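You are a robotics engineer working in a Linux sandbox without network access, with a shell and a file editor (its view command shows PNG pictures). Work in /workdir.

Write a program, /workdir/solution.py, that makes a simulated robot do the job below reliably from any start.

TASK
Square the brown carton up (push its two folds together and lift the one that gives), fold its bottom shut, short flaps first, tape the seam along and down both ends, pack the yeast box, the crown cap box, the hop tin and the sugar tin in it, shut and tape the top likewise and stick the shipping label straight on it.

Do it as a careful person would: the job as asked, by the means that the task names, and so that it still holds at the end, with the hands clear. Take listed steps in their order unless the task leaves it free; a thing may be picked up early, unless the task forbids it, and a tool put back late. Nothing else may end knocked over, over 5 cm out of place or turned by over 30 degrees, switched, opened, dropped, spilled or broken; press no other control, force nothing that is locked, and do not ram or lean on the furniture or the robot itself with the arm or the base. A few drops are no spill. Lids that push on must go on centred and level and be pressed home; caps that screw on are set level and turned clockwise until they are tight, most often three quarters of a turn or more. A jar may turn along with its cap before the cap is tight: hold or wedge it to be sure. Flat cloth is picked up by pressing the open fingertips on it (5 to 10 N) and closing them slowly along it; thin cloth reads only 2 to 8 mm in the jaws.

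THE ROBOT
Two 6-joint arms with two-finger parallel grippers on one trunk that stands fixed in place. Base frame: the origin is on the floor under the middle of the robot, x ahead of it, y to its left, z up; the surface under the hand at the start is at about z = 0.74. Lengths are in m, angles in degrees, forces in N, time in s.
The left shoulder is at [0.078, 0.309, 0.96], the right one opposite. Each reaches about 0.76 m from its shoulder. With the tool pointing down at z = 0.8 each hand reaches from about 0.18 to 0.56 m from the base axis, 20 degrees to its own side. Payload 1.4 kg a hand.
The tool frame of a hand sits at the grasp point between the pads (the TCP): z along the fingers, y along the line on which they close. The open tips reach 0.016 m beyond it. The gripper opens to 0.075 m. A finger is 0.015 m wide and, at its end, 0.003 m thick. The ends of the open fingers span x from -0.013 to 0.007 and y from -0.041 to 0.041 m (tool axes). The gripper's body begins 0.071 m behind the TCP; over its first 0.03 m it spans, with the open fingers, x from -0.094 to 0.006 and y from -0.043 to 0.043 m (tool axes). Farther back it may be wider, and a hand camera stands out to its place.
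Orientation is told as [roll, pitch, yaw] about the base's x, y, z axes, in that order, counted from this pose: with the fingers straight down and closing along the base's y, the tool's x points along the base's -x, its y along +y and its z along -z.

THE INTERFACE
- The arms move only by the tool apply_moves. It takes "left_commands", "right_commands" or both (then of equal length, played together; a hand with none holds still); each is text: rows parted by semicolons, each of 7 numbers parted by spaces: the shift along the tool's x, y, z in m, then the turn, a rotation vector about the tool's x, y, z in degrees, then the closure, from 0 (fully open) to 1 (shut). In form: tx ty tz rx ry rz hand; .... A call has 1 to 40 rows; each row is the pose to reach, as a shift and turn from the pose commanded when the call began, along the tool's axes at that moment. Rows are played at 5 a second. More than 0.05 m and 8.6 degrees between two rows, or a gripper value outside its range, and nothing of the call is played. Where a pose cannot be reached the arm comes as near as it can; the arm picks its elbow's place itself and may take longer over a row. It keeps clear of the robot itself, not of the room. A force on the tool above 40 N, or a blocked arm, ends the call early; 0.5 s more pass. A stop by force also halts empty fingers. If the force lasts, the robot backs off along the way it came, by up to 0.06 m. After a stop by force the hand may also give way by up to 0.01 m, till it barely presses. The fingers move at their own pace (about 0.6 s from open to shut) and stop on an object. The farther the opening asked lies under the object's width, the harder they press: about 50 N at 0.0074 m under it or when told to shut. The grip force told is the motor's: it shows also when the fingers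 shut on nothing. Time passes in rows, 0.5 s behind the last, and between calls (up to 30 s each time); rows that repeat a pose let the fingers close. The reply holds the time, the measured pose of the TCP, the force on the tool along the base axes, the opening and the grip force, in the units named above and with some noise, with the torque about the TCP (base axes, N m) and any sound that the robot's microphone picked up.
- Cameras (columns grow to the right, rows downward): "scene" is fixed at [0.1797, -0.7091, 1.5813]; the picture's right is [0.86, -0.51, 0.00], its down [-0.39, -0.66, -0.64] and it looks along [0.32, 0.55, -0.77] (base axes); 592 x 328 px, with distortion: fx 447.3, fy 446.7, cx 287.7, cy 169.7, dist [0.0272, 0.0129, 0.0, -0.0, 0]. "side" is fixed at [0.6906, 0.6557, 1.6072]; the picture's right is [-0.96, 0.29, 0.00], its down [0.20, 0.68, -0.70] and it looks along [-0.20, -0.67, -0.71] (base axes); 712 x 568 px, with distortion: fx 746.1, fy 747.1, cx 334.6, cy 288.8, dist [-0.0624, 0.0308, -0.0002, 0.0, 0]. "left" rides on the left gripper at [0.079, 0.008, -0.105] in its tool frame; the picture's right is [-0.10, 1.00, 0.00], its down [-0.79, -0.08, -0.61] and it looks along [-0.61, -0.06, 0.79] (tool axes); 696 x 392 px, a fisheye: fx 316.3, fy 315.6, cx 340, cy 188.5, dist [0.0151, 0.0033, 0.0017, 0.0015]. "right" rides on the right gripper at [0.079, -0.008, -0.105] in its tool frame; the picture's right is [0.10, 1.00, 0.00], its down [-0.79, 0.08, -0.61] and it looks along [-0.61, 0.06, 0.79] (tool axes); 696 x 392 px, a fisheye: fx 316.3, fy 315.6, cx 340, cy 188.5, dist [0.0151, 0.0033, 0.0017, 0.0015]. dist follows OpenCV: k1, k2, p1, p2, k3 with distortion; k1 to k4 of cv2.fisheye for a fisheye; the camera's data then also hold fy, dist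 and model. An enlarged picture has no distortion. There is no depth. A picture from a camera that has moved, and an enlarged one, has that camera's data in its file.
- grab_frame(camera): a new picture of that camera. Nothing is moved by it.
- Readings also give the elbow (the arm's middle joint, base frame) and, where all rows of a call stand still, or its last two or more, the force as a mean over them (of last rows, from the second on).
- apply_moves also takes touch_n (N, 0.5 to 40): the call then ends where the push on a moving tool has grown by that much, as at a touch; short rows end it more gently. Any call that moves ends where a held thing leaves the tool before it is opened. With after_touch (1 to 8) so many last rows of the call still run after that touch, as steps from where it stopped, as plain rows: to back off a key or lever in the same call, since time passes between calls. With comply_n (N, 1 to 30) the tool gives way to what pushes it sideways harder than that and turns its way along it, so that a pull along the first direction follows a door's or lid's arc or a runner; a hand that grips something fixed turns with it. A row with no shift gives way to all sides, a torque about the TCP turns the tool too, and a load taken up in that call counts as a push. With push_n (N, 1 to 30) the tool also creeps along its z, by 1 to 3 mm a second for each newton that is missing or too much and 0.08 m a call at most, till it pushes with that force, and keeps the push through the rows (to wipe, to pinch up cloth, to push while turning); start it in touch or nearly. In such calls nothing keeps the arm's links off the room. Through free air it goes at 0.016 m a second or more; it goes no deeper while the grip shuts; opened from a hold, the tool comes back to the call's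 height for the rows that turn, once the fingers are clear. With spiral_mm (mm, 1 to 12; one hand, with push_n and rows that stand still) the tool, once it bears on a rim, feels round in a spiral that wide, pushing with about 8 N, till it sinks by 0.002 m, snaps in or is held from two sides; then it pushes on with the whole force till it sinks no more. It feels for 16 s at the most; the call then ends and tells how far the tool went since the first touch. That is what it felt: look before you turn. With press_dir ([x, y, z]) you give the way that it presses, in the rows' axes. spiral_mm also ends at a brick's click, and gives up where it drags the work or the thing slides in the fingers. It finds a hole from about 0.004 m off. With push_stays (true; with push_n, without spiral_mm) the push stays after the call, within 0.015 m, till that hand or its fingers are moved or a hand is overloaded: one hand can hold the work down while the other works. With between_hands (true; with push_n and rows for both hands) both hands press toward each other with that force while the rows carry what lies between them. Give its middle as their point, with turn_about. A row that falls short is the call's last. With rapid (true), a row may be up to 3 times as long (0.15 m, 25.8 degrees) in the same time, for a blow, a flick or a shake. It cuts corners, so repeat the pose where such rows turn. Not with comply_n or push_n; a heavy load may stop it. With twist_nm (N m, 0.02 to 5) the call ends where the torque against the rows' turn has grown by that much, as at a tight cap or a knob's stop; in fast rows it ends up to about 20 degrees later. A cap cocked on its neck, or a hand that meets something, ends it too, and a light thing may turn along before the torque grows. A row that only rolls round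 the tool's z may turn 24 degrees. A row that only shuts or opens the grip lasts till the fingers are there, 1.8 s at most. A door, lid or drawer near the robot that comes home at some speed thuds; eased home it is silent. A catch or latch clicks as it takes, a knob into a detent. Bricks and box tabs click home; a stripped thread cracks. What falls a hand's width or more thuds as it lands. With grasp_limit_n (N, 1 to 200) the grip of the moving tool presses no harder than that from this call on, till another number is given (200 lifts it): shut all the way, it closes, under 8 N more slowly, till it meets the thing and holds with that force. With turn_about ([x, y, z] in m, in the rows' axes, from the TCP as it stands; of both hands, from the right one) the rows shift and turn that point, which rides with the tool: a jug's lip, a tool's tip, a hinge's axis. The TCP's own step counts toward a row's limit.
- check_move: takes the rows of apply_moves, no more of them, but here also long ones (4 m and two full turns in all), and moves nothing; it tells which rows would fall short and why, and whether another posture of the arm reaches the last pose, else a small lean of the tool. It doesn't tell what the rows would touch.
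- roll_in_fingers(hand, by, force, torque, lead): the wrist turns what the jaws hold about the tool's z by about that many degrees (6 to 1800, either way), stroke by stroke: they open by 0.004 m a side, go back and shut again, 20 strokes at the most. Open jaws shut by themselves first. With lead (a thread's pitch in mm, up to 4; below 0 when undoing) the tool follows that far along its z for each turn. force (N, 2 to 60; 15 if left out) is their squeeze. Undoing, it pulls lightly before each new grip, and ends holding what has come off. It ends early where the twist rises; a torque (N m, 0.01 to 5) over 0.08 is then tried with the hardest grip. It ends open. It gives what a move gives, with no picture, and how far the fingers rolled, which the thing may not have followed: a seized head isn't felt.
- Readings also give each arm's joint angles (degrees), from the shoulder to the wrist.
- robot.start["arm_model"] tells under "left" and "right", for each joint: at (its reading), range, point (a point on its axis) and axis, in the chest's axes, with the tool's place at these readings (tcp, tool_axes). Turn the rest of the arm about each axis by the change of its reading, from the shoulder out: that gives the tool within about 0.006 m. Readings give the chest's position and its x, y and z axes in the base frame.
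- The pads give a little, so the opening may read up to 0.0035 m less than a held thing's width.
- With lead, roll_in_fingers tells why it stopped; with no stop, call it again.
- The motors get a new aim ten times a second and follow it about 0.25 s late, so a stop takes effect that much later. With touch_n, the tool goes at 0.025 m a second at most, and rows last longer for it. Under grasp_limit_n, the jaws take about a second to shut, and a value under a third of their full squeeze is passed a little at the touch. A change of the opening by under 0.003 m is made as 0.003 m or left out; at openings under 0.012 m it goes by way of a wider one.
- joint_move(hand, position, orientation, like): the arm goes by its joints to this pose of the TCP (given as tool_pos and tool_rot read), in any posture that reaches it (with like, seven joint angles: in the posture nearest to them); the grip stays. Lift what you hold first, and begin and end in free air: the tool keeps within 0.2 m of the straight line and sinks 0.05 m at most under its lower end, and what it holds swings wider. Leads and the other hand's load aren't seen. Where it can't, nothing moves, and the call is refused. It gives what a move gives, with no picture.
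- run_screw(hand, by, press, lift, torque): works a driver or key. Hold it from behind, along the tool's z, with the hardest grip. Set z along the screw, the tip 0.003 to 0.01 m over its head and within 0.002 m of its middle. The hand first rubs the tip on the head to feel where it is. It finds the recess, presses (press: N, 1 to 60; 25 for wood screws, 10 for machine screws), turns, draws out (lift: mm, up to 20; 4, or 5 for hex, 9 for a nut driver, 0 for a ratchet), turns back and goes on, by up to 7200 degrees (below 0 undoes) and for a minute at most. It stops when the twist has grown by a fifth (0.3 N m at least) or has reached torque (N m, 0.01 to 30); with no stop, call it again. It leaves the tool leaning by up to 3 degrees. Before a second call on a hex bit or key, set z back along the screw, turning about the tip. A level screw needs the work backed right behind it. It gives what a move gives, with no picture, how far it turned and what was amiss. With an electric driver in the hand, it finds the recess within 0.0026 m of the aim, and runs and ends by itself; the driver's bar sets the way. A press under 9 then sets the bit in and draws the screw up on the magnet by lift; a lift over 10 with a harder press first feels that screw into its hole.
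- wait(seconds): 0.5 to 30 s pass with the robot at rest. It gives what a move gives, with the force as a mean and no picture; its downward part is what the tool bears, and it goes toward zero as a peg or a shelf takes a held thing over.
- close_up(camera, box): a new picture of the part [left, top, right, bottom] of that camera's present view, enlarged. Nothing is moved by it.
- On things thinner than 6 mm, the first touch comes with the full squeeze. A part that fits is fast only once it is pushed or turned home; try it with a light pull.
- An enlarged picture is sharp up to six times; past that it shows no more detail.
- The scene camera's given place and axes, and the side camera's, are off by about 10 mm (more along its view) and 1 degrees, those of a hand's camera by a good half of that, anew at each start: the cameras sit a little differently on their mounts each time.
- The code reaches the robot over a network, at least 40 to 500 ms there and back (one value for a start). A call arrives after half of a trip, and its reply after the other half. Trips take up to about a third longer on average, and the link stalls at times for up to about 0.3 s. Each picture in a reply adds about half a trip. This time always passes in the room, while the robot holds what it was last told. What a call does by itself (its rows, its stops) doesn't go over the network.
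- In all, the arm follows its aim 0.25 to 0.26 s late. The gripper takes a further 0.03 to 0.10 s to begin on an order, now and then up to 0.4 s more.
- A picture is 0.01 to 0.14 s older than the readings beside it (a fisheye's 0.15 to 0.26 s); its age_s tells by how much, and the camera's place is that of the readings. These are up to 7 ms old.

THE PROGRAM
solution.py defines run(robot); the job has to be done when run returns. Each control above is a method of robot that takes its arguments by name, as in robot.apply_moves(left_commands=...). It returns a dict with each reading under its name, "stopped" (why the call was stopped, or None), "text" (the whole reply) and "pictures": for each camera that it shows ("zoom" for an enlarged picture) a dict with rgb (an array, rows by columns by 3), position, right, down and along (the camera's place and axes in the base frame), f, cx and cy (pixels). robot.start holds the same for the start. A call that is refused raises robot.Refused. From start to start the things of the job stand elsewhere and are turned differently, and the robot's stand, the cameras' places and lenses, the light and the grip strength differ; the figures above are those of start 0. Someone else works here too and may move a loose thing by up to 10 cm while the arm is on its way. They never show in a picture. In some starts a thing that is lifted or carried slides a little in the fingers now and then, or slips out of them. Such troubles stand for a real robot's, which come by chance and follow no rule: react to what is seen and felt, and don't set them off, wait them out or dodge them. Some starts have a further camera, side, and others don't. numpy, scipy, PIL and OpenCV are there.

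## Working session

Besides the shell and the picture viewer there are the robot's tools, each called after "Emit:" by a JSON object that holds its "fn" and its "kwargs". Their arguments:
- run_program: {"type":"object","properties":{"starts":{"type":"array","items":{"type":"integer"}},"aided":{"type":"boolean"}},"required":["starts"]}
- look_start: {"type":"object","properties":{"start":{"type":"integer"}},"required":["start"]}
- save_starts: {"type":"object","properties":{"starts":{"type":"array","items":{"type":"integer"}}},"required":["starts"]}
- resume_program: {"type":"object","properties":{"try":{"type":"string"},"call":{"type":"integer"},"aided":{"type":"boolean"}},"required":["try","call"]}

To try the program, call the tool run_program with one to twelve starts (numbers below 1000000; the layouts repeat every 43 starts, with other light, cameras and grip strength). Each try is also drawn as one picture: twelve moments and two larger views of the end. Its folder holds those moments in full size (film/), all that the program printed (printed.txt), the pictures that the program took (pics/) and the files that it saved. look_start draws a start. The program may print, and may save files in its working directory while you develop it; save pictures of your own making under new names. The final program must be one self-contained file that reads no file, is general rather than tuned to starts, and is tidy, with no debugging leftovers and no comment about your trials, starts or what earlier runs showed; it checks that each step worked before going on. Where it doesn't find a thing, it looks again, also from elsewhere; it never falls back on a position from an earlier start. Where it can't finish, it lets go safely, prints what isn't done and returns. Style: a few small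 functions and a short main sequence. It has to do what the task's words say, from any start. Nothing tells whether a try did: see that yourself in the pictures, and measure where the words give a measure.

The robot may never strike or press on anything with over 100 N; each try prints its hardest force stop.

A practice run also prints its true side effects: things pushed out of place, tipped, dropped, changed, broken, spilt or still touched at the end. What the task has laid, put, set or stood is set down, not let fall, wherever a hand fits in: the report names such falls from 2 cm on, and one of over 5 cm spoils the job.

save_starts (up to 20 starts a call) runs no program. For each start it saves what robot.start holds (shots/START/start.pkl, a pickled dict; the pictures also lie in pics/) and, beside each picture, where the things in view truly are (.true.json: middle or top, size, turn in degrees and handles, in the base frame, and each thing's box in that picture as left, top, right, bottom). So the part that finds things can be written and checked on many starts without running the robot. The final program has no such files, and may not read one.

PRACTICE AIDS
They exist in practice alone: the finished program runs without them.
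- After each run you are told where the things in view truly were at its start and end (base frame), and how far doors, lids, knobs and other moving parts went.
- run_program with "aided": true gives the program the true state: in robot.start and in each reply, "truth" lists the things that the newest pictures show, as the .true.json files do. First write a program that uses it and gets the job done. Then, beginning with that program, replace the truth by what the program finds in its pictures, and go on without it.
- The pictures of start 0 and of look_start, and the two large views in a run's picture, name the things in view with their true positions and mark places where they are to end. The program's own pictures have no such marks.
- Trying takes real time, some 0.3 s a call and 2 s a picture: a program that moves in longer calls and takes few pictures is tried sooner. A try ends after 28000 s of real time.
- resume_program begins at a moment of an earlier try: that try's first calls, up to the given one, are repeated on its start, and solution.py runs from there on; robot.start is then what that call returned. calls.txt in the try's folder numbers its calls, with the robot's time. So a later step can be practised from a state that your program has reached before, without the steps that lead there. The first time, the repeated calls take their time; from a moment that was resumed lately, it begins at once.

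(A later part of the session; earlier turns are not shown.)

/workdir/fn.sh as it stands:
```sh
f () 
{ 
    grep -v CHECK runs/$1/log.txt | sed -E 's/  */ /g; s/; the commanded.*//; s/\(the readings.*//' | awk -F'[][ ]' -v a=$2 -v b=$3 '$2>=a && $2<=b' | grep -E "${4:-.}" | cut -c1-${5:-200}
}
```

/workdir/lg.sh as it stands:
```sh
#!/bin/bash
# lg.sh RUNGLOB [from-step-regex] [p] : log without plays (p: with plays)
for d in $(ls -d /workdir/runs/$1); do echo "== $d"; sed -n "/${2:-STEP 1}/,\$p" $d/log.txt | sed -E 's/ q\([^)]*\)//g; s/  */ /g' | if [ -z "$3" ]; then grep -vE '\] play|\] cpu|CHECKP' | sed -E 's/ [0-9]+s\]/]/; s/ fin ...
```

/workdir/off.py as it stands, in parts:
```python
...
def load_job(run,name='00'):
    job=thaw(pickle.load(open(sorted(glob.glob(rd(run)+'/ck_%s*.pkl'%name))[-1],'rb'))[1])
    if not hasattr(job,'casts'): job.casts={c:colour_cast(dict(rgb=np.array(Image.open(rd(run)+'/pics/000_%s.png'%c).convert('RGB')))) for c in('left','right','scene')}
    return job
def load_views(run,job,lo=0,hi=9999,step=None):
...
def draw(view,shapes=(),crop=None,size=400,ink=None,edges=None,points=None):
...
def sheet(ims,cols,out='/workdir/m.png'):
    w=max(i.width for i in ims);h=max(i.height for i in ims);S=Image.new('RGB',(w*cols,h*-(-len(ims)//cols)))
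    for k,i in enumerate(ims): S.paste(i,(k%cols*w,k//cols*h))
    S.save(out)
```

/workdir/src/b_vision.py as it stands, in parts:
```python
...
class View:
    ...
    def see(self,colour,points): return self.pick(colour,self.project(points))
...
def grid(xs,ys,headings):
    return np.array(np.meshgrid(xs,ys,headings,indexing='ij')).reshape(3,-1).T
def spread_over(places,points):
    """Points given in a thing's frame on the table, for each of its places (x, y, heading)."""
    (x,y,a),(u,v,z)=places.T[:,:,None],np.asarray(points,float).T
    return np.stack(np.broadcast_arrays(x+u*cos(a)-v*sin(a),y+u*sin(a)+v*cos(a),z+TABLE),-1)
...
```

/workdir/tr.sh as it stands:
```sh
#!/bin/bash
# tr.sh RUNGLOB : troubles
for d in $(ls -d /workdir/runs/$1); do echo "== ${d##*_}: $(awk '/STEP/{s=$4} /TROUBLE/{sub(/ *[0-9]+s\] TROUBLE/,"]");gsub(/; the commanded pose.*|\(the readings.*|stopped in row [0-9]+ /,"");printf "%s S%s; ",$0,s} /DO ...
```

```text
truly, parts that move: brown carton left bottom flap turns from 90 (shut) to 0 (open) degrees: 0 at the start, -5.5 to 157.3 on the way, 89.7 at the end; brown carton front bottom flap turns from 90 (shut) to 0 (open) degrees: 0 at the start, -31.7 to 90.4 on the way, 90 at the end; brown carton left wall turns from 90 (shut) to 0 (open) degrees: 2 at the start, 2 to 131.1 on the way, 87.7 at the end; brown carton back bottom flap turns from 90 (shut) to 0 (open) degrees: 0 at the start, -40.5 to 90.4 on the way, 90 at the end; brown carton back wall turns from 90 (shut) to 0 (open) degrees: 178 at the start, 48.9 to 178 on the way, 92.3 at the end; brown carton right bottom flap turns from 90 (shut) to 0 (open) degrees: -0 at the start, -4 to 157.6 on the way, 89.8 at the end; brown carton left top flap turns from 90 (shut)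 to 0 (open) degrees: 0 at the start, 0 to 156.5 on the way, 94.8 at the end; brown carton front top flap turns from 90 (shut) to 0 (open) degrees: 0 at the start, -32.9 to 90.4 on the way, 90.4 at the end

start 48: the program ran to its end; ended at 997 s after 596 calls; force stops 0; side effects: none; picture: runs/072_start48/film.png
truly, at the start (base frame, m): brown carton middle [0.48, -0.025, 0.742], turned -90.0 degrees; yeast box middle [0.635, 0.355, 0.755], turned -146.0 degrees; brown carton inside top [0.435, -0.025, 0.828], turned -90.0 degrees; crown cap box middle [0.475, 0.292, 0.76], turned 67.0 degrees; hop tin middle [0.674, 0.058, 0.76], turned -66.0 degrees; sugar tin middle [0.636, 0.208, 0.759], turned 87.0 degrees; shipping label middle [0.665, -0.38, 0.815], turned -90.0 degrees; brown carton front bottom flap middle [0.386, -0.025, 0.742], turned to 0.0 degrees (shut 90.0, open 0.0); brown carton left bottom flap middle [0.39, 0.01, 0.749], turned to 0.0 degrees (shut 90.0, open 0.0); brown carton back bottom flap middle [0.386, -0.195, 0.752], turned to 0.0 degrees (shut 90.0, open 0.0); brown carton right bottom flap middle [0.39, -0.23, 0.745], turned to -0.0 degrees (shut 90.0, open 0.0); brown carton left wall middle [0.48, 0.01, 0.749], turned to 2.0 degrees (shut 90.0, open 0.0); brown carton back wall middle [0.48, -0.195, 0.752], turned to 178.0 degrees (shut 90.0, open 0.0); brown carton right wall middle [0.48, -0.23, 0.745], turned to 2.0 degrees (shut 90.0, open 0.0); brown carton left top flap middle [0.57, 0.01, 0.749], turned to 0.0 degrees (shut 90.0, open 0.0); brown carton front top flap middle [0.574, -0.025, 0.742], turned to 0.0 degrees (shut 90.0, open 0.0)
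truly, at the end (base frame, m): brown carton middle [0.479, 0.001, 0.792], turned -90.0 degrees; yeast box middle [0.356, 0.0, 0.762], turned 90.0 degrees; brown carton inside top [0.392, 0.002, 0.748], turned -90.0 degrees; crown cap box middle [0.423, -0.002, 0.767], turned -91.0 degrees; hop tin middle [0.36, 0.005, 0.797], turned 122.0 degrees; sugar tin middle [0.422, -0.004, 0.806], turned -3.0 degrees; shipping label middle [0.665, -0.38, 0.815], turned -90.0 degrees; brown carton left top flap middle [0.393, 0.081, 0.835], turned to 95.7 degrees (shut 90.0, open 0.0); brown carton right top flap middle [0.392, -0.077, 0.835], turned to 95.6 degrees (shut 90.0, open 0.0); brown carton back top flap middle [0.295, 0.002, 0.885], turned to -14.5 degrees (shut 90.0, open 0.0); brown carton left wall middle [0.393, 0.124, 0.792], turned to 90.1 degrees (shut 90.0, open 0.0); brown carton right wall middle [0.392, -0.12, 0.792], turned to 90.1 degrees (shut 90.0, open 0.0); brown carton back wall middle [0.306, 0.002, 0.792], turned to 89.9 degrees (shut 90.0, open 0.0); brown carton front top flap middle [0.492, 0.001, 0.884], turned to -17.2 degrees (shut 90.0, open 0.0); brown carton left bottom flap middle [0.393, 0.08, 0.746], turned to 89.9 degrees (shut 90.0, open 0.0); brown carton right bottom flap middle [0.392, -0.077, 0.746], turned to 89.9 degrees (shut 90.0, open 0.0)
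truly, parts that move: brown carton front bottom flap turns from 90 (shut) to 0 (open) degrees: 0 at the start, -31.5 to 90.6 on the way, 90.2 at the end; brown carton left bottom flap turns from 90 (shut) to 0 (open) degrees: 0 at the start, -5.4 to 156.3 on the way, 89.9 at the end; brown carton back bottom flap turns from 90 (shut) to 0 (open) degrees: 0 at the start, -35.6 to 90.6 on the way, 90.1 at the end; brown carton right bottom flap turns from 90 (shut) to 0 (open) degrees: -0 at the start, -4.6 to 157.6 on the way, 89.9 at the end; brown carton left wall turns from 90 (shut) to 0 (open) degrees: 2 at the start, 1.9 to 130.9 on the way, 90.1 at the end; brown carton back wall turns from 90 (shut) to 0 (open) degrees: 178 at the start, 49.1 to 178 on the way, 89.9 at the end; brown carton right wall turns from 90 (shut) to 0 (open) degrees: 2 at the start, 2 to 130.9 on the way, 90.1 at the end; brown carton left top flap turns from 90 (shut) to 0 (open) degrees: 0 at the start, 0 to 157.5 on the way, 95.7 at the end
Not done: folding the long top flaps, taping the top, putting the tape gun back, sticking the label on

start 51: the program ran to its end; ended at 1137 s after 519 calls; force stops 0; side effects: none; picture: runs/072_start51/film.png
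truly, at the start (base frame, m): brown carton middle [0.38, 0.025, 0.742], turned -90.0 degrees; yeast box middle [0.347, 0.226, 0.755], turned 36.0 degrees; brown carton inside top [0.335, 0.025, 0.828], turned -90.0 degrees; crown cap box middle [0.239, 0.373, 0.76], turned 145.0 degrees; hop tin middle [0.586, 0.04, 0.76], turned -139.0 degrees; sugar tin middle [0.471, 0.241, 0.759], turned -167.0 degrees; shipping label middle [0.565, -0.33, 0.815], turned -90.0 degrees; brown carton back bottom flap middle [0.286, -0.145, 0.752], turned to 0.0 degrees (shut 90.0, open 0.0); brown carton front bottom flap middle [0.286, 0.025, 0.742], turned to 0.0 degrees (shut 90.0, open 0.0); brown carton left bottom flap middle [0.29, 0.06, 0.749], turned to 0.0 degrees (shut 90.0, open 0.0); brown carton back wall middle [0.38, -0.145, 0.752], turned to 178.0 degrees (shut 90.0, open 0.0); brown carton left wall middle [0.38, 0.06, 0.749], turned to 2.0 degrees (shut 90.0, open 0.0); brown carton back top flap middle [0.474, -0.145, 0.752], turned to 0.0 degrees (shut 90.0, open 0.0); brown carton front top flap middle [0.474, 0.025, 0.742], turned to 0.0 degrees (shut 90.0, open 0.0); brown carton left top flap middle [0.47, 0.06, 0.749], turned to 0.0 degrees (shut 90.0, open 0.0)
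truly, at the end (base frame, m): brown carton middle [0.457, 0.103, 0.792], turned -16.0 degrees; yeast box middle [0.428, -0.016, 0.762], turned -15.0 degrees; brown carton inside top [0.433, 0.019, 0.748], turned -16.0 degrees; crown cap box middle [0.447, 0.044, 0.765], turned 164.0 degrees; hop tin middle [0.426, -0.014, 0.797], turned -154.0 degrees; sugar tin middle [0.448, 0.045, 0.805], turned 132.0 degrees; shipping label middle [0.452, 0.054, 0.845], turned -109.0 degrees; brown carton left top flap middle [0.361, 0.041, 0.835], turned to 95.4 degrees (shut 90.0, open 0.0); brown carton front top flap middle [0.445, 0.061, 0.843], turned to 90.4 degrees (shut 90.0, open 0.0); brown carton left wall middle [0.319, 0.052, 0.792], turned to 87.7 degrees (shut 90.0, open 0.0); brown carton back top flap middle [0.427, -0.025, 0.843], turned to 90.1 degrees (shut 90.0, open 0.0); brown carton back wall middle [0.415, -0.066, 0.792], turned to 92.3 degrees (shut 90.0, open 0.0); red tape gun middle [0.392, -0.453, 0.769], turned 5.0 degrees; brown carton left bottom flap middle [0.361, 0.041, 0.745], turned to 89.7 degrees (shut 90.0, open 0.0); brown carton right top flap middle [0.511, -0.005, 0.835], turned to 95.2 degrees (shut 90.0, open 0.0); brown carton front bottom flap middle [0.445, 0.061, 0.742], turned to 90.0 degrees (shut 90.0, open 0.0)
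truly, parts that move: brown carton back bottom flap turns from 90 (shut) to 0 (open) degrees: 0 at the start, -37.9 to 90.4 on the way, 90 at the end; brown carton front bottom flap turns from 90 (shut) to 0 (open) degrees: 0 at the start, -34.1 to 90.4 on the way, 90 at the end; brown carton left bottom flap turns from 90 (shut) to 0 (open) degrees: 0 at the start, -5.1 to 157.1 on the way, 89.7 at the end; brown carton back wall turns from 90 (shut) to 0 (open) degrees: 178 at the start, 49.1 to 178 on the way, 92.3 at the end; brown carton left wall turns from 90 (shut) to 0 (open) degrees: 2 at the start, 1.9 to 130.9 on the way, 87.7 at the end; brown carton back top flap turns from 90 (shut) to 0 (open) degrees: 0 at the start, -33.4 to 90.4 on the way, 90.1 at the end; brown carton front top flap turns from 90 (shut) to 0 (open) degrees: 0 at the start, -35.4 to 90.4 on the way, 90.4 at the end; brown carton left top flap turns from 90 (shut) to 0 (open) degrees: 0 at the start, 0 to 157.1 on the way, 95.4 at the end

start 52: the program ran to its end; ended at 424 s after 251 calls; force stops 0; side effects: none; picture: runs/072_start52/film.png
truly, at the start (base frame, m): brown carton middle [0.461, 0.0, 0.742], turned -100.0 degrees; yeast box middle [0.372, 0.401, 0.755], turned 63.0 degrees; brown carton inside top [0.417, 0.007, 0.828], turned -100.0 degrees; crown cap box middle [0.5, 0.331, 0.76], turned -133.0 degrees; hop tin middle [0.566, 0.194, 0.76], turned 170.0 degrees; sugar tin middle [0.463, 0.428, 0.759], turned -166.0 degrees; shipping label middle [0.709, -0.298, 0.815], turned -91.0 degrees; brown carton front bottom flap middle [0.369, 0.016, 0.742], turned to 0.0 degrees (shut 90.0, open 0.0); brown carton left bottom flap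 middle [0.378, 0.05, 0.749], turned to 0.0 degrees (shut 90.0, open 0.0); brown carton back bottom flap middle [0.34, -0.152, 0.752], turned to 0.0 degrees (shut 90.0, open 0.0); brown carton left wall middle [0.467, 0.034, 0.749], turned to 2.0 degrees (shut 90.0, open 0.0); brown carton back wall middle [0.433, -0.168, 0.752], turned to 178.0 degrees (shut 90.0, open 0.0); brown carton left top flap middle [0.556, 0.019, 0.749], turned to 0.0 degrees (shut 90.0, open 0.0); brown carton front top flap middle [0.554, -0.016, 0.742], turned to 0.0 degrees (shut 90.0, open 0.0); brown carton back top flap middle [0.525, -0.184, 0.752], turned to 0.0 degrees (shut 90.0, open 0.0); leaflet middle [0.75, 0.138, 0.873], turned -88.0 degrees
truly, at the end (base frame, m): brown carton middle [0.286, -0.004, 0.872], turned -90.0 degrees; yeast box middle [0.372, 0.401, 0.755], turned 63.0 degrees; brown carton inside top [0.372, -0.004, 0.919], turned -90.0 degrees; crown cap box middle [0.5, 0.331, 0.76], turned -133.0 degrees; hop tin middle [0.326, 0.298, 0.76], turned 170.0 degrees; sugar tin middle [0.463, 0.428, 0.759], turned -166.0 degrees; shipping label middle [0.709, -0.298, 0.815], turned -91.0 degrees; brown carton right bottom flap middle [0.373, -0.087, 0.916], turned to 96.4 degrees (shut 90.0, open 0.0); brown carton right wall middle [0.373, -0.13, 0.874], turned to 87.7 degrees (shut 90.0, open 0.0); brown carton left bottom flap middle [0.37, 0.071, 0.916], turned to 96.2 degrees (shut 90.0, open 0.0); brown carton left wall middle [0.373, 0.114, 0.874], turned to 87.7 degrees (shut 90.0, open 0.0); brown carton front bottom flap middle [0.274, -0.004, 0.965], turned to -14.1 degrees (shut 90.0, open 0.0); brown carton back bottom flap middle [0.471, -0.011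, 0.968], turned to -18.8 degrees (shut 90.0, open 0.0); brown carton right top flap middle [0.375, -0.13, 0.785], turned to -0.4 degrees (shut 90.0, open 0.0); brown carton left top flap middle [0.375, 0.114, 0.785], turned to 0.2 degrees (shut 90.0, open 0.0); brown carton back wall middle [0.46, -0.011, 0.876], turned to 92.3 degrees (shut 90.0, open 0.0)
truly, parts that move: brown carton front bottom flap turns from 90 (shut) to 0 (open) degrees: 0 at the start, -31.6 to 1.9 on the way, -14.1 at the end; brown carton left bottom flap turns from 90 (shut) to 0 (open) degrees: 0 at the start, -5.7 to 156.4 on the way, 96.2 at the end; brown carton back bottom flap turns from 90 (shut) to 0 (open) degrees: 0 at the start, -39.7 to 1.8 on the way, -18.8 at the end; brown carton left wall turns from 90 (shut) to 0 (open) degrees: 2 at the start, 1.9 to 130.6 on the way, 87.7 at the end; brown carton back wall turns from 90 (shut) to 0 (open) degrees: 178 at the start, 49.4 to 178 on the way, 92.3 at the end; brown carton left top flap turns from 90 (shut) to 0 (open) degrees: 0 at the start, -0.2 to 0.3 on the way, 0.2 at the end; brown carton front top flap turns from 90 (shut) to 0 (open) degrees: 0 at the start, -1.2 to 0 on the way, -0.8 at the end; brown carton back top flap turns from 90 (shut) to 0 (open) degrees: 0 at the start, -0.1 to 1.2 on the way, 1 at the end
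Not done: folding the long bottom flaps, taping the bottom, turning the carton over, opening the long top flaps out, packing, folding the short top flaps, folding the long top flaps, taping the top, putting the tape gun back, sticking the label on

start 53: the program ran to its end; ended at 1053 s after 522 calls; force stops 0; side effects: none; picture: runs/072_start53/film.png
truly, at the start (base frame, m): brown carton middle [0.385, -0.033, 0.742], turned -99.0 degrees; yeast box middle [0.271, 0.332, 0.755], turned -57.0 degrees; brown carton inside top [0.341, -0.027, 0.828], turned -99.0 degrees; crown cap box middle [0.542, 0.341, 0.76], turned -121.0 degrees; hop tin middle [0.428, 0.182, 0.76], turned 177.0 degrees; sugar tin middle [0.559, 0.131, 0.759], turned -15.0 degrees; shipping label middle [0.641, -0.322, 0.815], turned -95.0 degrees; brown carton back bottom flap middle [0.267, -0.187, 0.752], turned to 0.0 degrees (shut 90.0, open 0.0); brown carton back wall middle [0.36, -0.201, 0.752], turned to 178.0 degrees (shut 90.0, open 0.0); brown carton front bottom flap middle [0.293, -0.019, 0.742], turned to 0.0 degrees (shut 90.0, open 0.0); brown carton left bottom flap middle [0.302, 0.015, 0.749], turned to 0.0 degrees (shut 90.0, open 0.0); brown carton left wall middle [0.391, 0.001, 0.749], turned to 2.0 degrees (shut 90.0, open 0.0); brown carton back top flap middle [0.453, -0.215, 0.752], turned to 0.0 degrees (shut 90.0, open 0.0); brown carton front top flap middle [0.478, -0.047, 0.742], turned to 0.0 degrees (shut 90.0, open 0.0); brown carton left top flap middle [0.479, -0.012, 0.749], turned to 0.0 degrees (shut 90.0, open 0.0); red tape gun middle [0.399, -0.498, 0.769], turned 5.0 degrees
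truly, at the end (base frame, m): brown carton middle [0.445, 0.108, 0.792], turned -16.0 degrees; yeast box middle [0.422, -0.011, 0.761], turned -15.0 degrees; brown carton inside top [0.421, 0.025, 0.748], turned -16.0 degrees; crown cap box middle [0.437, 0.052, 0.765], turned 164.0 degrees; hop tin middle [0.418, -0.008, 0.795], turned 161.0 degrees; sugar tin middle [0.438, 0.055, 0.805], turned -30.0 degrees; shipping label middle [0.441, 0.059, 0.845], turned -109.0 degrees; brown carton left top flap middle [0.349, 0.047, 0.835], turned to 95.7 degrees (shut 90.0, open 0.0); brown carton front top flap middle [0.433, 0.067, 0.843], turned to 90.4 degrees (shut 90.0, open 0.0); brown carton left wall middle [0.307, 0.058, 0.792], turned to 87.7 degrees (shut 90.0, open 0.0); brown carton back top flap middle [0.415, -0.019, 0.843], turned to 90.1 degrees (shut 90.0, open 0.0); brown carton back wall middle [0.403, -0.06, 0.792], turned to 92.3 degrees (shut 90.0, open 0.0); brown carton left bottom flap middle [0.349, 0.047, 0.747], turned to 91.2 degrees (shut 90.0, open 0.0); red tape gun middle [0.398, -0.5, 0.769], turned 5.0 degrees; brown carton front bottom flap middle [0.433, 0.067, 0.742], turned to 90.0 degrees (shut 90.0, open 0.0); brown carton right top flap middle [0.499, 0.0, 0.836], turned to 94.8 degrees (shut 90.0, open 0.0)
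truly, parts that move: brown carton back bottom flap turns from 90 (shut) to 0 (open) degrees: 0 at the start, -38.6 to 90.4 on the way, 90 at the end; brown carton back wall turns from 90 (shut) to 0 (open) degrees: 178 at the start, 49.9 to 178 on the way, 92.3 at the end; brown carton front bottom flap turns from 90 (shut) to 0 (open) degrees: 0 at the start, -37.4 to 90.4 on the way, 90 at the end; brown carton left bottom flap turns from 90 (shut) to 0 (open) degrees: 0 at the start, -5.7 to 157.1 on the way, 91.2 at the end; brown carton left wall turns from 90 (shut) to 0 (open) degrees: 2 at the start, 2 to 130.1 on the way, 87.7 at the end; brown carton back top flap turns from 90 (shut) to 0 (open) degrees: 0 at the start, -35.9 to 90.4 on the way, 90.1 at the end; brown carton front top flap turns from 90 (shut) to 0 (open) degrees: 0 at the start, -35.6 to 90.4 on the way, 90.4 at the end; brown carton left top flap turns from 90 (shut) to 0 (open) degrees: 0 at the start, 0 to 157.7 on the way, 95.7 at the end

start 54: the program ran to its end; ended at 917 s after 531 calls; force stops 0; side effects: none; picture: runs/072_start54/film.png
truly, at the start (base frame, m): brown carton middle [0.43, -0.025, 0.742], turned -90.0 degrees; yeast box middle [0.275, 0.177, 0.755], turned 89.0 degrees; brown carton inside top [0.385, -0.025, 0.828], turned -90.0 degrees; crown cap box middle [0.403, 0.369, 0.76], turned 118.0 degrees; hop tin middle [0.585, 0.265, 0.76], turned 73.0 degrees; sugar tin middle [0.405, 0.157, 0.759], turned 106.0 degrees; shipping label middle [0.615, -0.38, 0.815], turned -90.0 degrees; brown carton back bottom flap middle [0.336, -0.195, 0.752], turned to 0.0 degrees (shut 90.0, open 0.0); brown carton right bottom flap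 middle [0.34, -0.23, 0.745], turned to -0.0 degrees (shut 90.0, open 0.0); brown carton front bottom flap middle [0.336, -0.025, 0.742], turned to 0.0 degrees (shut 90.0, open 0.0); brown carton back wall middle [0.43, -0.195, 0.752], turned to 178.0 degrees (shut 90.0, open 0.0); brown carton left bottom flap middle [0.34, 0.01, 0.749], turned to 0.0 degrees (shut 90.0, open 0.0); brown carton right wall middle [0.43, -0.23, 0.745], turned to 2.0 degrees (shut 90.0, open 0.0); brown carton left wall middle [0.43, 0.01, 0.749], turned to 2.0 degrees (shut 90.0, open 0.0); brown carton back top flap middle [0.524, -0.195, 0.752], turned to 0.0 degrees (shut 90.0, open 0.0); brown carton right top flap middle [0.52, -0.23, 0.745], turned to -0.0 degrees (shut 90.0, open 0.0)
truly, at the end (base frame, m): brown carton middle [0.452, 0.109, 0.792], turned -16.0 degrees; yeast box middle [0.43, -0.01, 0.761], turned 165.0 degrees; crown cap box middle [0.442, 0.051, 0.765], turned 164.0 degrees; hop tin middle [0.423, -0.011, 0.795], turned 174.0 degrees; shipping label middle [0.449, 0.064, 0.846], turned -108.0 degrees; brown carton left top flap middle [0.356, 0.048, 0.835], turned to 95.0 degrees (shut 90.0, open 0.0); brown carton front top flap middle [0.44, 0.068, 0.843], turned to 90.3 degrees (shut 90.0, open 0.0); brown carton left wall middle [0.314, 0.059, 0.792], turned to 87.7 degrees (shut 90.0, open 0.0); brown carton back top flap middle [0.422, -0.018, 0.843], turned to 90.2 degrees (shut 90.0, open 0.0); brown carton back wall middle [0.41, -0.059, 0.792], turned to 92.3 degrees (shut 90.0, open 0.0); brown carton left bottom flap middle [0.356, 0.048, 0.746], turned to 90.9 degrees (shut 90.0, open 0.0); brown carton front bottom flap middle [0.44, 0.068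, 0.742], turned to 90.0 degrees (shut 90.0, open 0.0); brown carton right top flap middle [0.506, 0.001, 0.835], turned to 95.1 degrees (shut 90.0, open 0.0); red tape gun middle [0.445, -0.501, 0.769], turned 5.0 degrees; brown carton back bottom flap middle [0.422, -0.018, 0.742], turned to 90.0 degrees (shut 90.0, open 0.0)
truly, parts that move: brown carton back bottom flap turns from 90 (shut) to 0 (open) degrees: 0 at the start, -35.2 to 90.4 on the way, 90 at the end; brown carton right bottom flap turns from 90 (shut) to 0 (open) degrees: -0 at the start, -3.7 to 157.3 on the way, 89.7 at the end; brown carton front bottom flap turns from 90 (shut) to 0 (open) degrees: 0 at the start, -36.3 to 90.4 on the way, 90 at the end; brown carton back wall turns from 90 (shut) to 0 (open) degrees: 178 at the start, 47.5 to 178 on the way, 92.3 at the end; brown carton left bottom flap turns from 90 (shut) to 0 (open) degrees: 0 at the start, -4.5 to 157.1 on the way, 90.9 at the end; brown carton right wall turns from 90 (shut) to 0 (open) degrees: 2 at the start, 2 to 132.5 on the way, 87.7 at the end; brown carton left wall turns from 90 (shut) to 0 (open) degrees: 2 at the start, 1.9 to 132.5 on the way, 87.7 at the end; brown carton back top flap turns from 90 (shut) to 0 (open) degrees: 0 at the start, -33.5 to 90.5 on the way, 90.2 at the end

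start 57: the program ran to its end; ended at 1040 s after 499 calls; force stops 0; side effects: none; picture: runs/072_start57/film.png
truly, at the start (base frame, m): brown carton middle [0.426, 0.001, 0.742], turned -59.0 degrees; yeast box middle [0.422, 0.22, 0.755], turned -9.0 degrees; brown carton inside top [0.387, -0.022, 0.828], turned -59.0 degrees; crown cap box middle [0.512, 0.425, 0.76], turned -130.0 degrees; hop tin middle [0.57, 0.282, 0.76], turned 57.0 degrees; sugar tin middle [0.376, 0.295, 0.759], turned 2.0 degrees; shipping label middle [0.716, -0.347, 0.815], turned -60.0 degrees; brown carton left bottom flap middle [0.33, -0.016, 0.749], turned to 0.0 degrees (shut 90.0, open 0.0); brown carton front bottom flap middle [0.345, -0.048, 0.742], turned to 0.0 degrees (shut 90.0, open 0.0); brown carton left wall middle [0.407, 0.031, 0.749], turned to 2.0 degrees (shut 90.0, open 0.0); brown carton back bottom flap middle [0.434, -0.193, 0.752], turned to 0.0 degrees (shut 90.0, open 0.0); brown carton right bottom flap middle [0.455, -0.221, 0.745], turned to -0.0 degrees (shut 90.0, open 0.0); brown carton back wall middle [0.514, -0.144, 0.752], turned to 178.0 degrees (shut 90.0, open 0.0); brown carton left top flap middle [0.484, 0.078, 0.749], turned to 0.0 degrees (shut 90.0, open 0.0); brown carton front top flap middle [0.506, 0.05, 0.742], turned to 0.0 degrees (shut 90.0, open 0.0); brown carton right wall middle [0.532, -0.174, 0.745], turned to 2.0 degrees (shut 90.0, open 0.0)
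truly, at the end (base frame, m): brown carton middle [0.451, 0.109, 0.792], turned -16.0 degrees; yeast box middle [0.427, -0.007, 0.762], turned -16.0 degrees; brown carton inside top [0.427, 0.026, 0.748], turned -16.0 degrees; crown cap box middle [0.444, 0.053, 0.765], turned 164.0 degrees; hop tin middle [0.427, -0.009, 0.797], turned -49.0 degrees; sugar tin middle [0.44, 0.053, 0.804], turned -15.0 degrees; shipping label middle [0.45, 0.065, 0.845], turned -108.0 degrees; brown carton left top flap middle [0.355, 0.049, 0.835], turned to 95.5 degrees (shut 90.0, open 0.0); brown carton front top flap middle [0.439, 0.068, 0.843], turned to 90.3 degrees (shut 90.0, open 0.0); brown carton left wall middle [0.313, 0.059, 0.792], turned to 87.7 degrees (shut 90.0, open 0.0); brown carton back top flap middle [0.421, -0.018, 0.843], turned to 90.1 degrees (shut 90.0, open 0.0); brown carton back wall middle [0.409, -0.059, 0.792], turned to 92.3 degrees (shut 90.0, open 0.0); brown carton left bottom flap middle [0.355, 0.049, 0.745], turned to 89.7 degrees (shut 90.0, open 0.0); brown carton right top flap middle [0.505, 0.001, 0.835], turned to 95.5 degrees (shut 90.0, open 0.0); brown carton front bottom flap middle [0.439, 0.068, 0.742], turned to 90.0 degrees (shut 90.0, open 0.0); red tape gun middle [0.497, -0.451, 0.769], turned 5.0 degrees
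truly, parts that move: brown carton left bottom flap turns from 90 (shut) to 0 (open) degrees: 0 at the start, -4.5 to 157.2 on the way, 89.7 at the end; brown carton front bottom flap turns from 90 (shut) to 0 (open) degrees: 0 at the start, -25.8 to 90.4 on the way, 90 at the end; brown carton left wall turns from 90 (shut) to 0 (open) degrees: 2 at the start, 2 to 129.2 on the way, 87.7 at the end; brown carton back bottom flap turns from 90 (shut) to 0 (open) degrees: 0 at the start, -29.9 to 90.4 on the way, 90 at the end; brown carton right bottom flap turns from 90 (shut) to 0 (open) degrees: -0 at the start, -3.8 to 157.8 on the way, 89.7 at the end; brown carton back wall turns from 90 (shut) to 0 (open) degrees: 178 at the start, 50.8 to 178 on the way, 92.3 at the end; brown carton left top flap turns from 90 (shut) to 0 (open) degrees: 0 at the start, -0.1 to 157.4 on the way, 95.5 at the end; brown carton front top flap turns from 90 (shut) to 0 (open) degrees: 0 at the start, -31.1 to 90.4 on the way, 90.3 at the end

start 58: the program ran to its end; ended at 1004 s after 513 calls; force stops 0; side effects: none; picture: runs/072_start58/film.png
truly, at the start (base frame, m): brown carton middle [0.47, 0.005, 0.742], turned -90.0 degrees; yeast box middle [0.368, 0.215, 0.755], turned -38.0 degrees; brown carton inside top [0.425, 0.005, 0.828], turned -90.0 degrees; crown cap box middle [0.479, 0.203, 0.76], turned -63.0 degrees; hop tin middle [0.468, 0.342, 0.76], turned -127.0 degrees; sugar tin middle [0.464, 0.44, 0.759], turned 143.0 degrees; shipping label middle [0.648, -0.332, 0.815], turned -120.0 degrees; red tape gun middle [0.449, -0.448, 0.769], turned 5.0 degrees; spacer tube middle [0.38, -0.695, 0.805], turned -90.0 degrees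; brown carton right bottom flap middle [0.381, -0.2, 0.745], turned to -0.0 degrees (shut 90.0, open 0.0); spacer tube middle [0.435, -0.695, 0.805], turned -90.0 degrees; brown carton back bottom flap middle [0.377, -0.165, 0.752], turned to 0.0 degrees (shut 90.0, open 0.0); cheek panel middle [0.495, -0.695, 0.805], turned -90.0 degrees; roller washer middle [0.38, -0.75, 0.778], turned -90.0 degrees; brown carton back wall middle [0.471, -0.165, 0.752], turned to 178.0 degrees (shut 90.0, open 0.0); roller washer middle [0.435, -0.75, 0.778], turned -90.0 degrees
truly, at the end (base frame, m): brown carton middle [0.444, 0.105, 0.792], turned -16.0 degrees; yeast box middle [0.41, -0.012, 0.762], turned -16.0 degrees; brown carton inside top [0.419, 0.022, 0.748], turned -16.0 degrees; crown cap box middle [0.433, 0.048, 0.767], turned -17.0 degrees; hop tin middle [0.415, -0.012, 0.797], turned -144.0 degrees; sugar tin middle [0.433, 0.05, 0.806], turned 126.0 degrees; shipping label middle [0.438, 0.057, 0.845], turned -109.0 degrees; brown carton left top flap middle [0.347, 0.045, 0.835], turned to 95.8 degrees (shut 90.0, open 0.0); brown carton front top flap middle [0.432, 0.064, 0.843], turned to 90.4 degrees (shut 90.0, open 0.0); brown carton left wall middle [0.305, 0.055, 0.792], turned to 87.7 degrees (shut 90.0, open 0.0); brown carton back top flap middle [0.413, -0.022, 0.843], turned to 90.1 degrees (shut 90.0, open 0.0); brown carton back wall middle [0.401, -0.063, 0.792], turned to 92.3 degrees (shut 90.0, open 0.0); brown carton left bottom flap middle [0.347, 0.045, 0.745], turned to 89.7 degrees (shut 90.0, open 0.0); red tape gun middle [0.448, -0.452, 0.769], turned 5.0 degrees; brown carton front bottom flap middle [0.432, 0.064, 0.742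], turned to 90.0 degrees (shut 90.0, open 0.0); brown carton right top flap middle [0.498, -0.003, 0.835], turned to 94.9 degrees (shut 90.0, open 0.0)
truly, parts that move: brown carton right bottom flap turns from 90 (shut) to 0 (open) degrees: -0 at the start, -3.9 to 156.9 on the way, 89.7 at the end; brown carton back bottom flap turns from 90 (shut) to 0 (open) degrees: 0 at the start, -35.8 to 90.4 on the way, 90 at the end; brown carton back wall turns from 90 (shut) to 0 (open) degrees: 178 at the start, 48.2 to 178 on the way, 92.3 at the end; brown carton left bottom flap turns from 90 (shut) to 0 (open) degrees: 0 at the start, -5.1 to 156.8 on the way, 89.7 at the end; brown carton front bottom flap turns from 90 (shut) to 0 (open) degrees: 0 at the start, -36 to 90.4 on the way, 90 at the end; brown carton back top flap turns from 90 (shut) to 0 (open) degrees: 0 at the start, -33.6 to 90.4 on the way, 90.1 at the end; brown carton left wall turns from 90 (shut) to 0 (open) degrees: 2 at the start, 1.9 to 131.8 on the way, 87.7 at the end; brown carton left top flap turns from 90 (shut) to 0 (open) degrees: 0 at the start, 0 to 158 on the way, 95.8 at the end

start 59: the program ran to its end; ended at 898 s after 503 calls; force stops 0; side effects: none; picture: runs/072_start59/film.png
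truly, at the start (base frame, m): brown carton middle [0.378, 0.087, 0.742], turned -69.0 degrees; yeast box middle [0.567, 0.237, 0.755], turned 166.0 degrees; brown carton inside top [0.337, 0.071, 0.828], turned -69.0 degrees; crown cap box middle [0.297, 0.376, 0.76], turned 92.0 degrees; hop tin middle [0.61, 0.058, 0.76], turned 116.0 degrees; sugar tin middle [0.428, 0.359, 0.759], turned 22.0 degrees; shipping label middle [0.637, -0.381, 0.815], turned -100.0 degrees; brown carton back bottom flap middle [0.352, -0.105, 0.752], turned to 0.0 degrees (shut 90.0, open 0.0); brown carton front bottom flap middle [0.291, 0.053, 0.742], turned to 0.0 degrees (shut 90.0, open 0.0); brown carton left bottom flap middle [0.282, 0.087, 0.749], turned to 0.0 degrees (shut 90.0, open 0.0); brown carton back wall middle [0.44, -0.071, 0.752], turned to 178.0 degrees (shut 90.0, open 0.0); brown carton left wall middle [0.366, 0.12, 0.749], turned to 2.0 degrees (shut 90.0, open 0.0); brown carton left top flap middle [0.449, 0.152, 0.749], turned to 0.0 degrees (shut 90.0, open 0.0); brown carton front top flap middle [0.466, 0.121, 0.742], turned to 0.0 degrees (shut 90.0, open 0.0); brown carton back top flap middle [0.527, -0.038, 0.752], turned to 0.0 degrees (shut 90.0, open 0.0); brown carton right top flap middle [0.536, -0.072, 0.745], turned to -0.0 degrees (shut 90.0, open 0.0)
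truly, at the end (base frame, m): brown carton middle [0.453, 0.107, 0.792], turned -17.0 degrees; yeast box middle [0.429, -0.012, 0.761], turned 164.0 degrees; brown carton inside top [0.428, 0.024, 0.748], turned -17.0 degrees; crown cap box middle [0.442, 0.049, 0.765], turned 163.0 degrees; hop tin middle [0.42, -0.01, 0.795], turned 99.0 degrees; sugar tin middle [0.442, 0.049, 0.804], turned 6.0 degrees; shipping label middle [0.448, 0.063, 0.845], turned -108.0 degrees; brown carton left top flap middle [0.356, 0.047, 0.835], turned to 95.0 degrees (shut 90.0, open 0.0); brown carton front top flap middle [0.44, 0.066, 0.843], turned to 90.4 degrees (shut 90.0, open 0.0); brown carton left wall middle [0.314, 0.058, 0.792], turned to 87.7 degrees (shut 90.0, open 0.0); brown carton back top flap middle [0.422, -0.019, 0.843], turned to 90.1 degrees (shut 90.0, open 0.0); brown carton back wall middle [0.409, -0.061, 0.792], turned to 92.3 degrees (shut 90.0, open 0.0); brown carton left bottom flap middle [0.356, 0.047, 0.746], turned to 90.9 degrees (shut 90.0, open 0.0); brown carton front bottom flap middle [0.44, 0.066, 0.742], turned to 90.0 degrees (shut 90.0, open 0.0); brown carton right top flap middle [0.506, -0.001, 0.835], turned to 95.2 degrees (shut 90.0, open 0.0); red tape gun middle [0.447, -0.499, 0.769], turned 5.0 degrees
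truly, parts that move: brown carton back bottom flap turns from 90 (shut) to 0 (open) degrees: 0 at the start, -38.2 to 90.4 on the way, 90 at the end; brown carton front bottom flap turns from 90 (shut) to 0 (open) degrees: 0 at the start, -31.4 to 90.4 on the way, 90 at the end; brown carton left bottom flap turns from 90 (shut) to 0 (open) degrees: 0 at the start, -5.1 to 157.3 on the way, 90.9 at the end; brown carton back wall turns from 90 (shut) to 0 (open) degrees: 178 at the start, 48.3 to 178 on the way, 92.3 at the end; brown carton left wall turns from 90 (shut) to 0 (open) degrees: 2 at the start, 1.9 to 131.7 on the way, 87.7 at the end; brown carton left top flap turns from 90 (shut) to 0 (open) degrees: 0 at the start, 0 to 156.8 on the way, 95 at the end; brown carton front top flap turns from 90 (shut) to 0 (open) degrees: 0 at the start, -36.9 to 90.4 on the way, 90.4 at the end; brown carton back top flap turns from 90 (shut) to 0 (open) degrees: 0 at the start, -32.5 to 90.5 on the way, 90.1 at the end

start 73: the program ran to its end; ended at 930 s after 504 calls; force stops 0; side effects: none; picture: runs/072_start73/film.png
truly, at the start (base frame, m): brown carton middle [0.33, 0.025, 0.742], turned -90.0 degrees; yeast box middle [0.233, 0.424, 0.755], turned 140.0 degrees; brown carton inside top [0.285, 0.025, 0.828], turned -90.0 degrees; crown cap box middle [0.303, 0.308, 0.76], turned -178.0 degrees; hop tin middle [0.403, 0.214, 0.76], turned 136.0 degrees; sugar tin middle [0.465, 0.362, 0.759], turned -52.0 degrees; shipping label middle [0.515, -0.33, 0.815], turned -90.0 degrees; brown carton back bottom flap middle [0.236, -0.145, 0.752], turned to 0.0 degrees (shut 90.0, open 0.0); brown carton front bottom flap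 middle [0.236, 0.025, 0.742], turned to 0.0 degrees (shut 90.0, open 0.0); brown carton back wall middle [0.33, -0.145, 0.752], turned to 178.0 degrees (shut 90.0, open 0.0); brown carton left bottom flap middle [0.24, 0.06, 0.749], turned to 0.0 degrees (shut 90.0, open 0.0); brown carton left wall middle [0.33, 0.06, 0.749], turned to 2.0 degrees (shut 90.0, open 0.0); brown carton right bottom flap middle [0.24, -0.18, 0.745], turned to -0.0 degrees (shut 90.0, open 0.0); brown carton right wall middle [0.33, -0.18, 0.745], turned to 2.0 degrees (shut 90.0, open 0.0); brown carton back top flap middle [0.424, -0.145, 0.752], turned to 0.0 degrees (shut 90.0, open 0.0); brown carton front top flap middle [0.424, 0.025, 0.742], turned to 0.0 degrees (shut 90.0, open 0.0)
truly, at the end (base frame, m): brown carton middle [0.435, 0.104, 0.792], turned -17.0 degrees; yeast box middle [0.406, -0.013, 0.762], turned 164.0 degrees; brown carton inside top [0.41, 0.021, 0.748], turned -17.0 degrees; crown cap box middle [0.424, 0.046, 0.767], turned 163.0 degrees; hop tin middle [0.4, -0.014, 0.797], turned 120.0 degrees; sugar tin middle [0.423, 0.045, 0.806], turned -107.0 degrees; shipping label middle [0.429, 0.061, 0.845], turned -109.0 degrees; brown carton left top flap middle [0.338, 0.045, 0.836], turned to 94.7 degrees (shut 90.0, open 0.0); brown carton front top flap middle [0.422, 0.063, 0.843], turned to 90.3 degrees (shut 90.0, open 0.0); brown carton left wall middle [0.296, 0.056, 0.792], turned to 87.7 degrees (shut 90.0, open 0.0); brown carton back top flap middle [0.403, -0.022, 0.843], turned to 90.1 degrees (shut 90.0, open 0.0); brown carton back wall middle [0.391, -0.064, 0.792], turned to 92.3 degrees (shut 90.0, open 0.0); red tape gun middle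 [0.349, -0.45, 0.769], turned 5.0 degrees; brown carton left bottom flap middle [0.338, 0.045, 0.745], turned to 89.7 degrees (shut 90.0, open 0.0); label feeder middle [0.541, -0.33, 0.777], turned -90.0 degrees; brown carton right top flap middle [0.488, -0.004, 0.835], turned to 95.1 degrees (shut 90.0, open 0.0)
truly, parts that move: brown carton back bottom flap turns from 90 (shut) to 0 (open) degrees: 0 at the start, -38.1 to 90.4 on the way, 90 at the end; brown carton front bottom flap turns from 90 (shut) to 0 (open) degrees: 0 at the start, -32.1 to 90.4 on the way, 90 at the end; brown carton back wall turns from 90 (shut) to 0 (open) degrees: 178 at the start, 48.9 to 178 on the way, 92.3 at the end; brown carton left bottom flap turns from 90 (shut) to 0 (open) degrees: 0 at the start, -6 to 157.2 on the way, 89.7 at the end; brown carton left wall turns from 90 (shut) to 0 (open) degrees: 2 at the start, 2 to 131.1 on the way, 87.7 at the end; brown carton right bottom flap turns from 90 (shut) to 0 (open) degrees: -0 at the start, -4.3 to 157.3 on the way, 89.8 at the end; brown carton right wall turns from 90 (shut) to 0 (open) degrees: 2 at the start, 2 to 131.1 on the way, 87.7 at the end; brown carton back top flap turns from 90 (shut) to 0 (open) degrees: 0 at the start, -33.7 to 90.4 on the way, 90.1 at the end
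```

```bash
cd /workdir && . ./fn.sh; ./tr.sh '072*' | cut -c1-330; f 072_start45 26 40 'find|grip|TROU|rake' 140; ./lg.sh 072_start52 'STEP 5' | head -14 | cut -c1-150; ./lg.sh 072_start48 'STEP 11' | head -10 | cut -c1-150
```

```text
== start44: DONE
== start45: [48] there is no way to grip yeast box S1; [68] there is no way to grip yeast box S1; [88] there is no way to grip yeast box S1; [108] there is no way to grip yeast box S1; [128] there is no way to grip yeast box S1; 
== start47: DONE
== start48: [253] tape does not lie all along seam S6; [473] a long flap was missed S11; [498] a long flap was missed S11; [523] a long flap was missed S11; [548] a long flap was missed S11; [573] a long flap was missed S11; 
== start51: DONE
== start52: [137] a long flap was missed S5; [162] a long flap was missed S5; [187] a long flap was missed S5; [212] a long flap was missed S5; [237] a long flap was missed S5; 
== start53: DONE
== start54: [41] (left hand): held thing left tool S1; DONE
== start57: DONE
== start58: DONE
== start59: DONE
== start73: DONE
[38 54s] find carton [0.95] 0.95 (480 -10) (-10 2 0 0 0 0) moved (0 0) ERR (0 0) -1 
[38 54s] find tape gun [0.44] 0.47 (532 -492) (3) moved False ERR (-9 -6) -2 
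[38 54s] find label [0.88] 0.88 (597 -324) (-34) moved (0 0) ERR (-3 0) -0 
[38 54s] find yeast box [0.83] 0.83 (493 389) (-54) moved (0 0) ERR (1 0) -0 
[38 54s] find crown cap box [0.91] 0.91 (529 261) (28) moved (0 0) ERR (0 -1) -1 
[38 54s] find hop tin [0.93] 0.93 (261 239) (0) moved (0 0) ERR (2 2) -68 
[38 54s] find sugar tin [0.94] 0.94 (365 359) (0) moved (0 0) ERR (2 0) -34 
[40 62s] grip hop tin (60, 0, 0)
== /workdir/runs/072_start52
[132] STEP 5 fold_long_flaps
[135] carton [0.75] 0.75 (373 -2) (90 93 -14 95 25 95) mv(0 0) ERR (-2 2) 0 bbf-19 bw92 fbf-14 lbf96 lw88 rbf96 rw88
[135] turn left (35 54 256) [-0.643 0.33 -0.691]
[137] TROUBLE a long flap was missed
[138] snap s138_fold_long_flaps_trouble bbf-19 bw92 fbf-14 lbf96 lw88 rbf96 rw88
[157] carton [0.69] 0.69 (374 -5) (90 93 -14 93 22 97) mv(1 -2) ERR (-2 0) 0 bbf-19 bw92 fbf-14 lbf96 lw88 rbf96 rw88
[157] tape gun [0.88] 0.88 (650 -477) (5) mv(0 -1) 
[157] label [0.86] 0.86 (714 -292) (-1) mv(-1 -1) ERR (3 3) 0 
[157] yeast box [0.83] 0.83 (369 405) (63) mv(0 0) ERR (-6 1) -0 
[157] crown cap box [0.95] 0.95 (499 335) (48) mv(0 0) ERR (-4 1) 1 
[157] hop tin [0.85] 0.85 (324 300) (0) mv(0 1) ERR (-4 -1) 10 
[157] sugar tin [0.94] 0.94 (460 432) (0) mv(0 0) ERR (-5 1) -14 
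[160] carton [0.75] 0.75 (374 -3) (90 93 -13 93 23 97) mv(0 2) ERR (-2 2) 0 bbf-19 bw92 fbf-14 lbf96 lw88 rbf96 rw88
== /workdir/runs/072_start48
[468] STEP 11 fold_long_flaps
[471] carton [0.8] 0.80 (402 0) (89 90 -13 107 39 98) mv(0 0) ERR (1 1) -1 btf-14 bw90 ftf-17 lbf90 ltf96 lw90 rtf96 rw90
[471] turn left (30 39 163) [-0.643 0.483 -0.594]
[473] TROUBLE a long flap was missed
[474] snap s474_fold_long_flaps_trouble bbf90 btf-14 bw90 fbf90 ftf-17 lbf90 ltf96 lw90 rtf96
[493] carton [0.8] 0.80 (401 0) (90 90 -14 119 38 106) mv(-1 0) ERR (0 0) -0 btf-14 bw90 ftf-17 lbf90 ltf96 lw90 rtf96 rw90
[493] tape gun [0.86] 0.86 (533 -342) (51) mv(2 -1) ERR (2 -1) -1 
[493] label [0.93] 0.93 (674 -381) (0) mv(0 0) ERR (0 1) -0 
[496] carton [0.84] 0.84 (402 0) (90 90 -14 122 44 108) mv(0 1) ERR (1 1) -0 btf-14 bw90 ftf-17 lbf90 ltf96 lw90 rtf96 rw90
```

```bash
cd /workdir && . ./fn.sh; grep -h 'table \[' runs/072_*/log.txt | cut -d']' -f2 | tr '\n' ' '; f 072_start45 25 25 'find' 140; f 072_start48 440 471 'find c' 150;  f 072_start48 225 253 'roller|stuck|tape \[|slide .*[1-9][0-9]\.' 120; cat > /tmp/a.py <<'E'
from off import *
job=load_job('072_start45','00');V=load_views('072_start45',job,0,26)
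xs=np.arange(.12,.9,.005);ys=np.arange(-.2,.7,.005);points=spread_over(grid(xs,ys,0),[(0,0,0)]).reshape(len(xs),len(ys),3)
blue,other=(np.sum([v.see(c,points) for v in V if v.arm],0) for c in('table','room'))
im=Image.fromarray(np.uint8(np.clip(np.dstack([other,other*0,blue])*30,0,255))[::-1,::-1]).resize((360,312))
sheet([im,draw(V[0],size=480),draw(V[8],size=480)],3)
E
python3 - < /tmp/a.py
```

```text
 table [0.25  0.675 0.51   table [0.195 0.495 0.51   table [0.24  0.715 0.47   table [0.3   0.765 0.46   table [0.19 0.65 0.52  table [0.29  0.655 0.515  table [0.195 0.63  0.47   table [0.24  0.705 0.46   table [0.285 0.765 0.505  table [0.25  0.705 0.515  table [0.24  0.705 0.46   table [0.145 0.6   0.515 [25 28s] find carton [0.94] 0.94 (481 -10) (-10 2 0 0 0 0) moved (1 0) ERR (0 0) -1 
[25 28s] find tape gun [0.44, 0.46, 0.42, 0.47, 0.42, 0.21] 0.00 0 moved 0 
[25 28s] find label [0.82] 0.82 (597 -324) (-34) moved False ERR (-3 0) 0 
[25 28s] find yeast box [0.8] 0.80 (493 389) (-54) moved False ERR (1 0) -0 
[25 28s] find crown cap box [0.22] 0.86 (529 261) (28) moved False ERR (0 -1) -1 
[25 28s] find hop tin [0.91] 0.91 (261 239) (0) moved False ERR (2 2) -68 
[25 28s] find sugar tin [0.95] 0.95 (365 359) (0) moved False ERR (2 0) -34 
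[447 810s] find carton [0.87] 0.87 (401 1) (90 90 -14 3 18 3) moved (0 0) ERR (0 1) -0 btf-14 bw90 ftf-17 lbf90 lw90 rw90
[450 810s] find carton [0.86] 0.86 (401 1) (90 90 -14 3 20 3) moved (0 0) ERR (0 1) -0 btf-14 bw90 ftf-17 lbf90 lw90 rw90
[466 840s] find carton [0.81] 0.81 (402 0) (89 90 -13 101 32 97) moved (1 0) ERR (1 1) -1 btf-14 bw90 ftf-17 lbf90 ltf96 lw90 rtf96 rw90
[471 843s] find carton [0.8] 0.80 (402 0) (89 90 -13 107 39 98) moved (0 0) ERR (1 1) -1 btf-14 bw90 ftf-17 lbf90 ltf96 lw90 rtf96 rw90
[226 434s] roller (7 20 9) []
[228 438s] roller (112 -2 9) []
[230 441s] roller (149 6 -14) []
[232 443s] roller (137 -4 -19) []
[235 448s] roller (134 1 -42) []
[238 451s] roller (133 6 -52) []
[240 453s] roller (134 5 -50) []
[242 456s] roller (136 2 -47) []
[243 459s] stuck (False, False, False)
[253 479s] tape [ 0.012 0.028 0.039 0.024 -0.078 -0.046 0.06 0.018 0.002 0.005]
```

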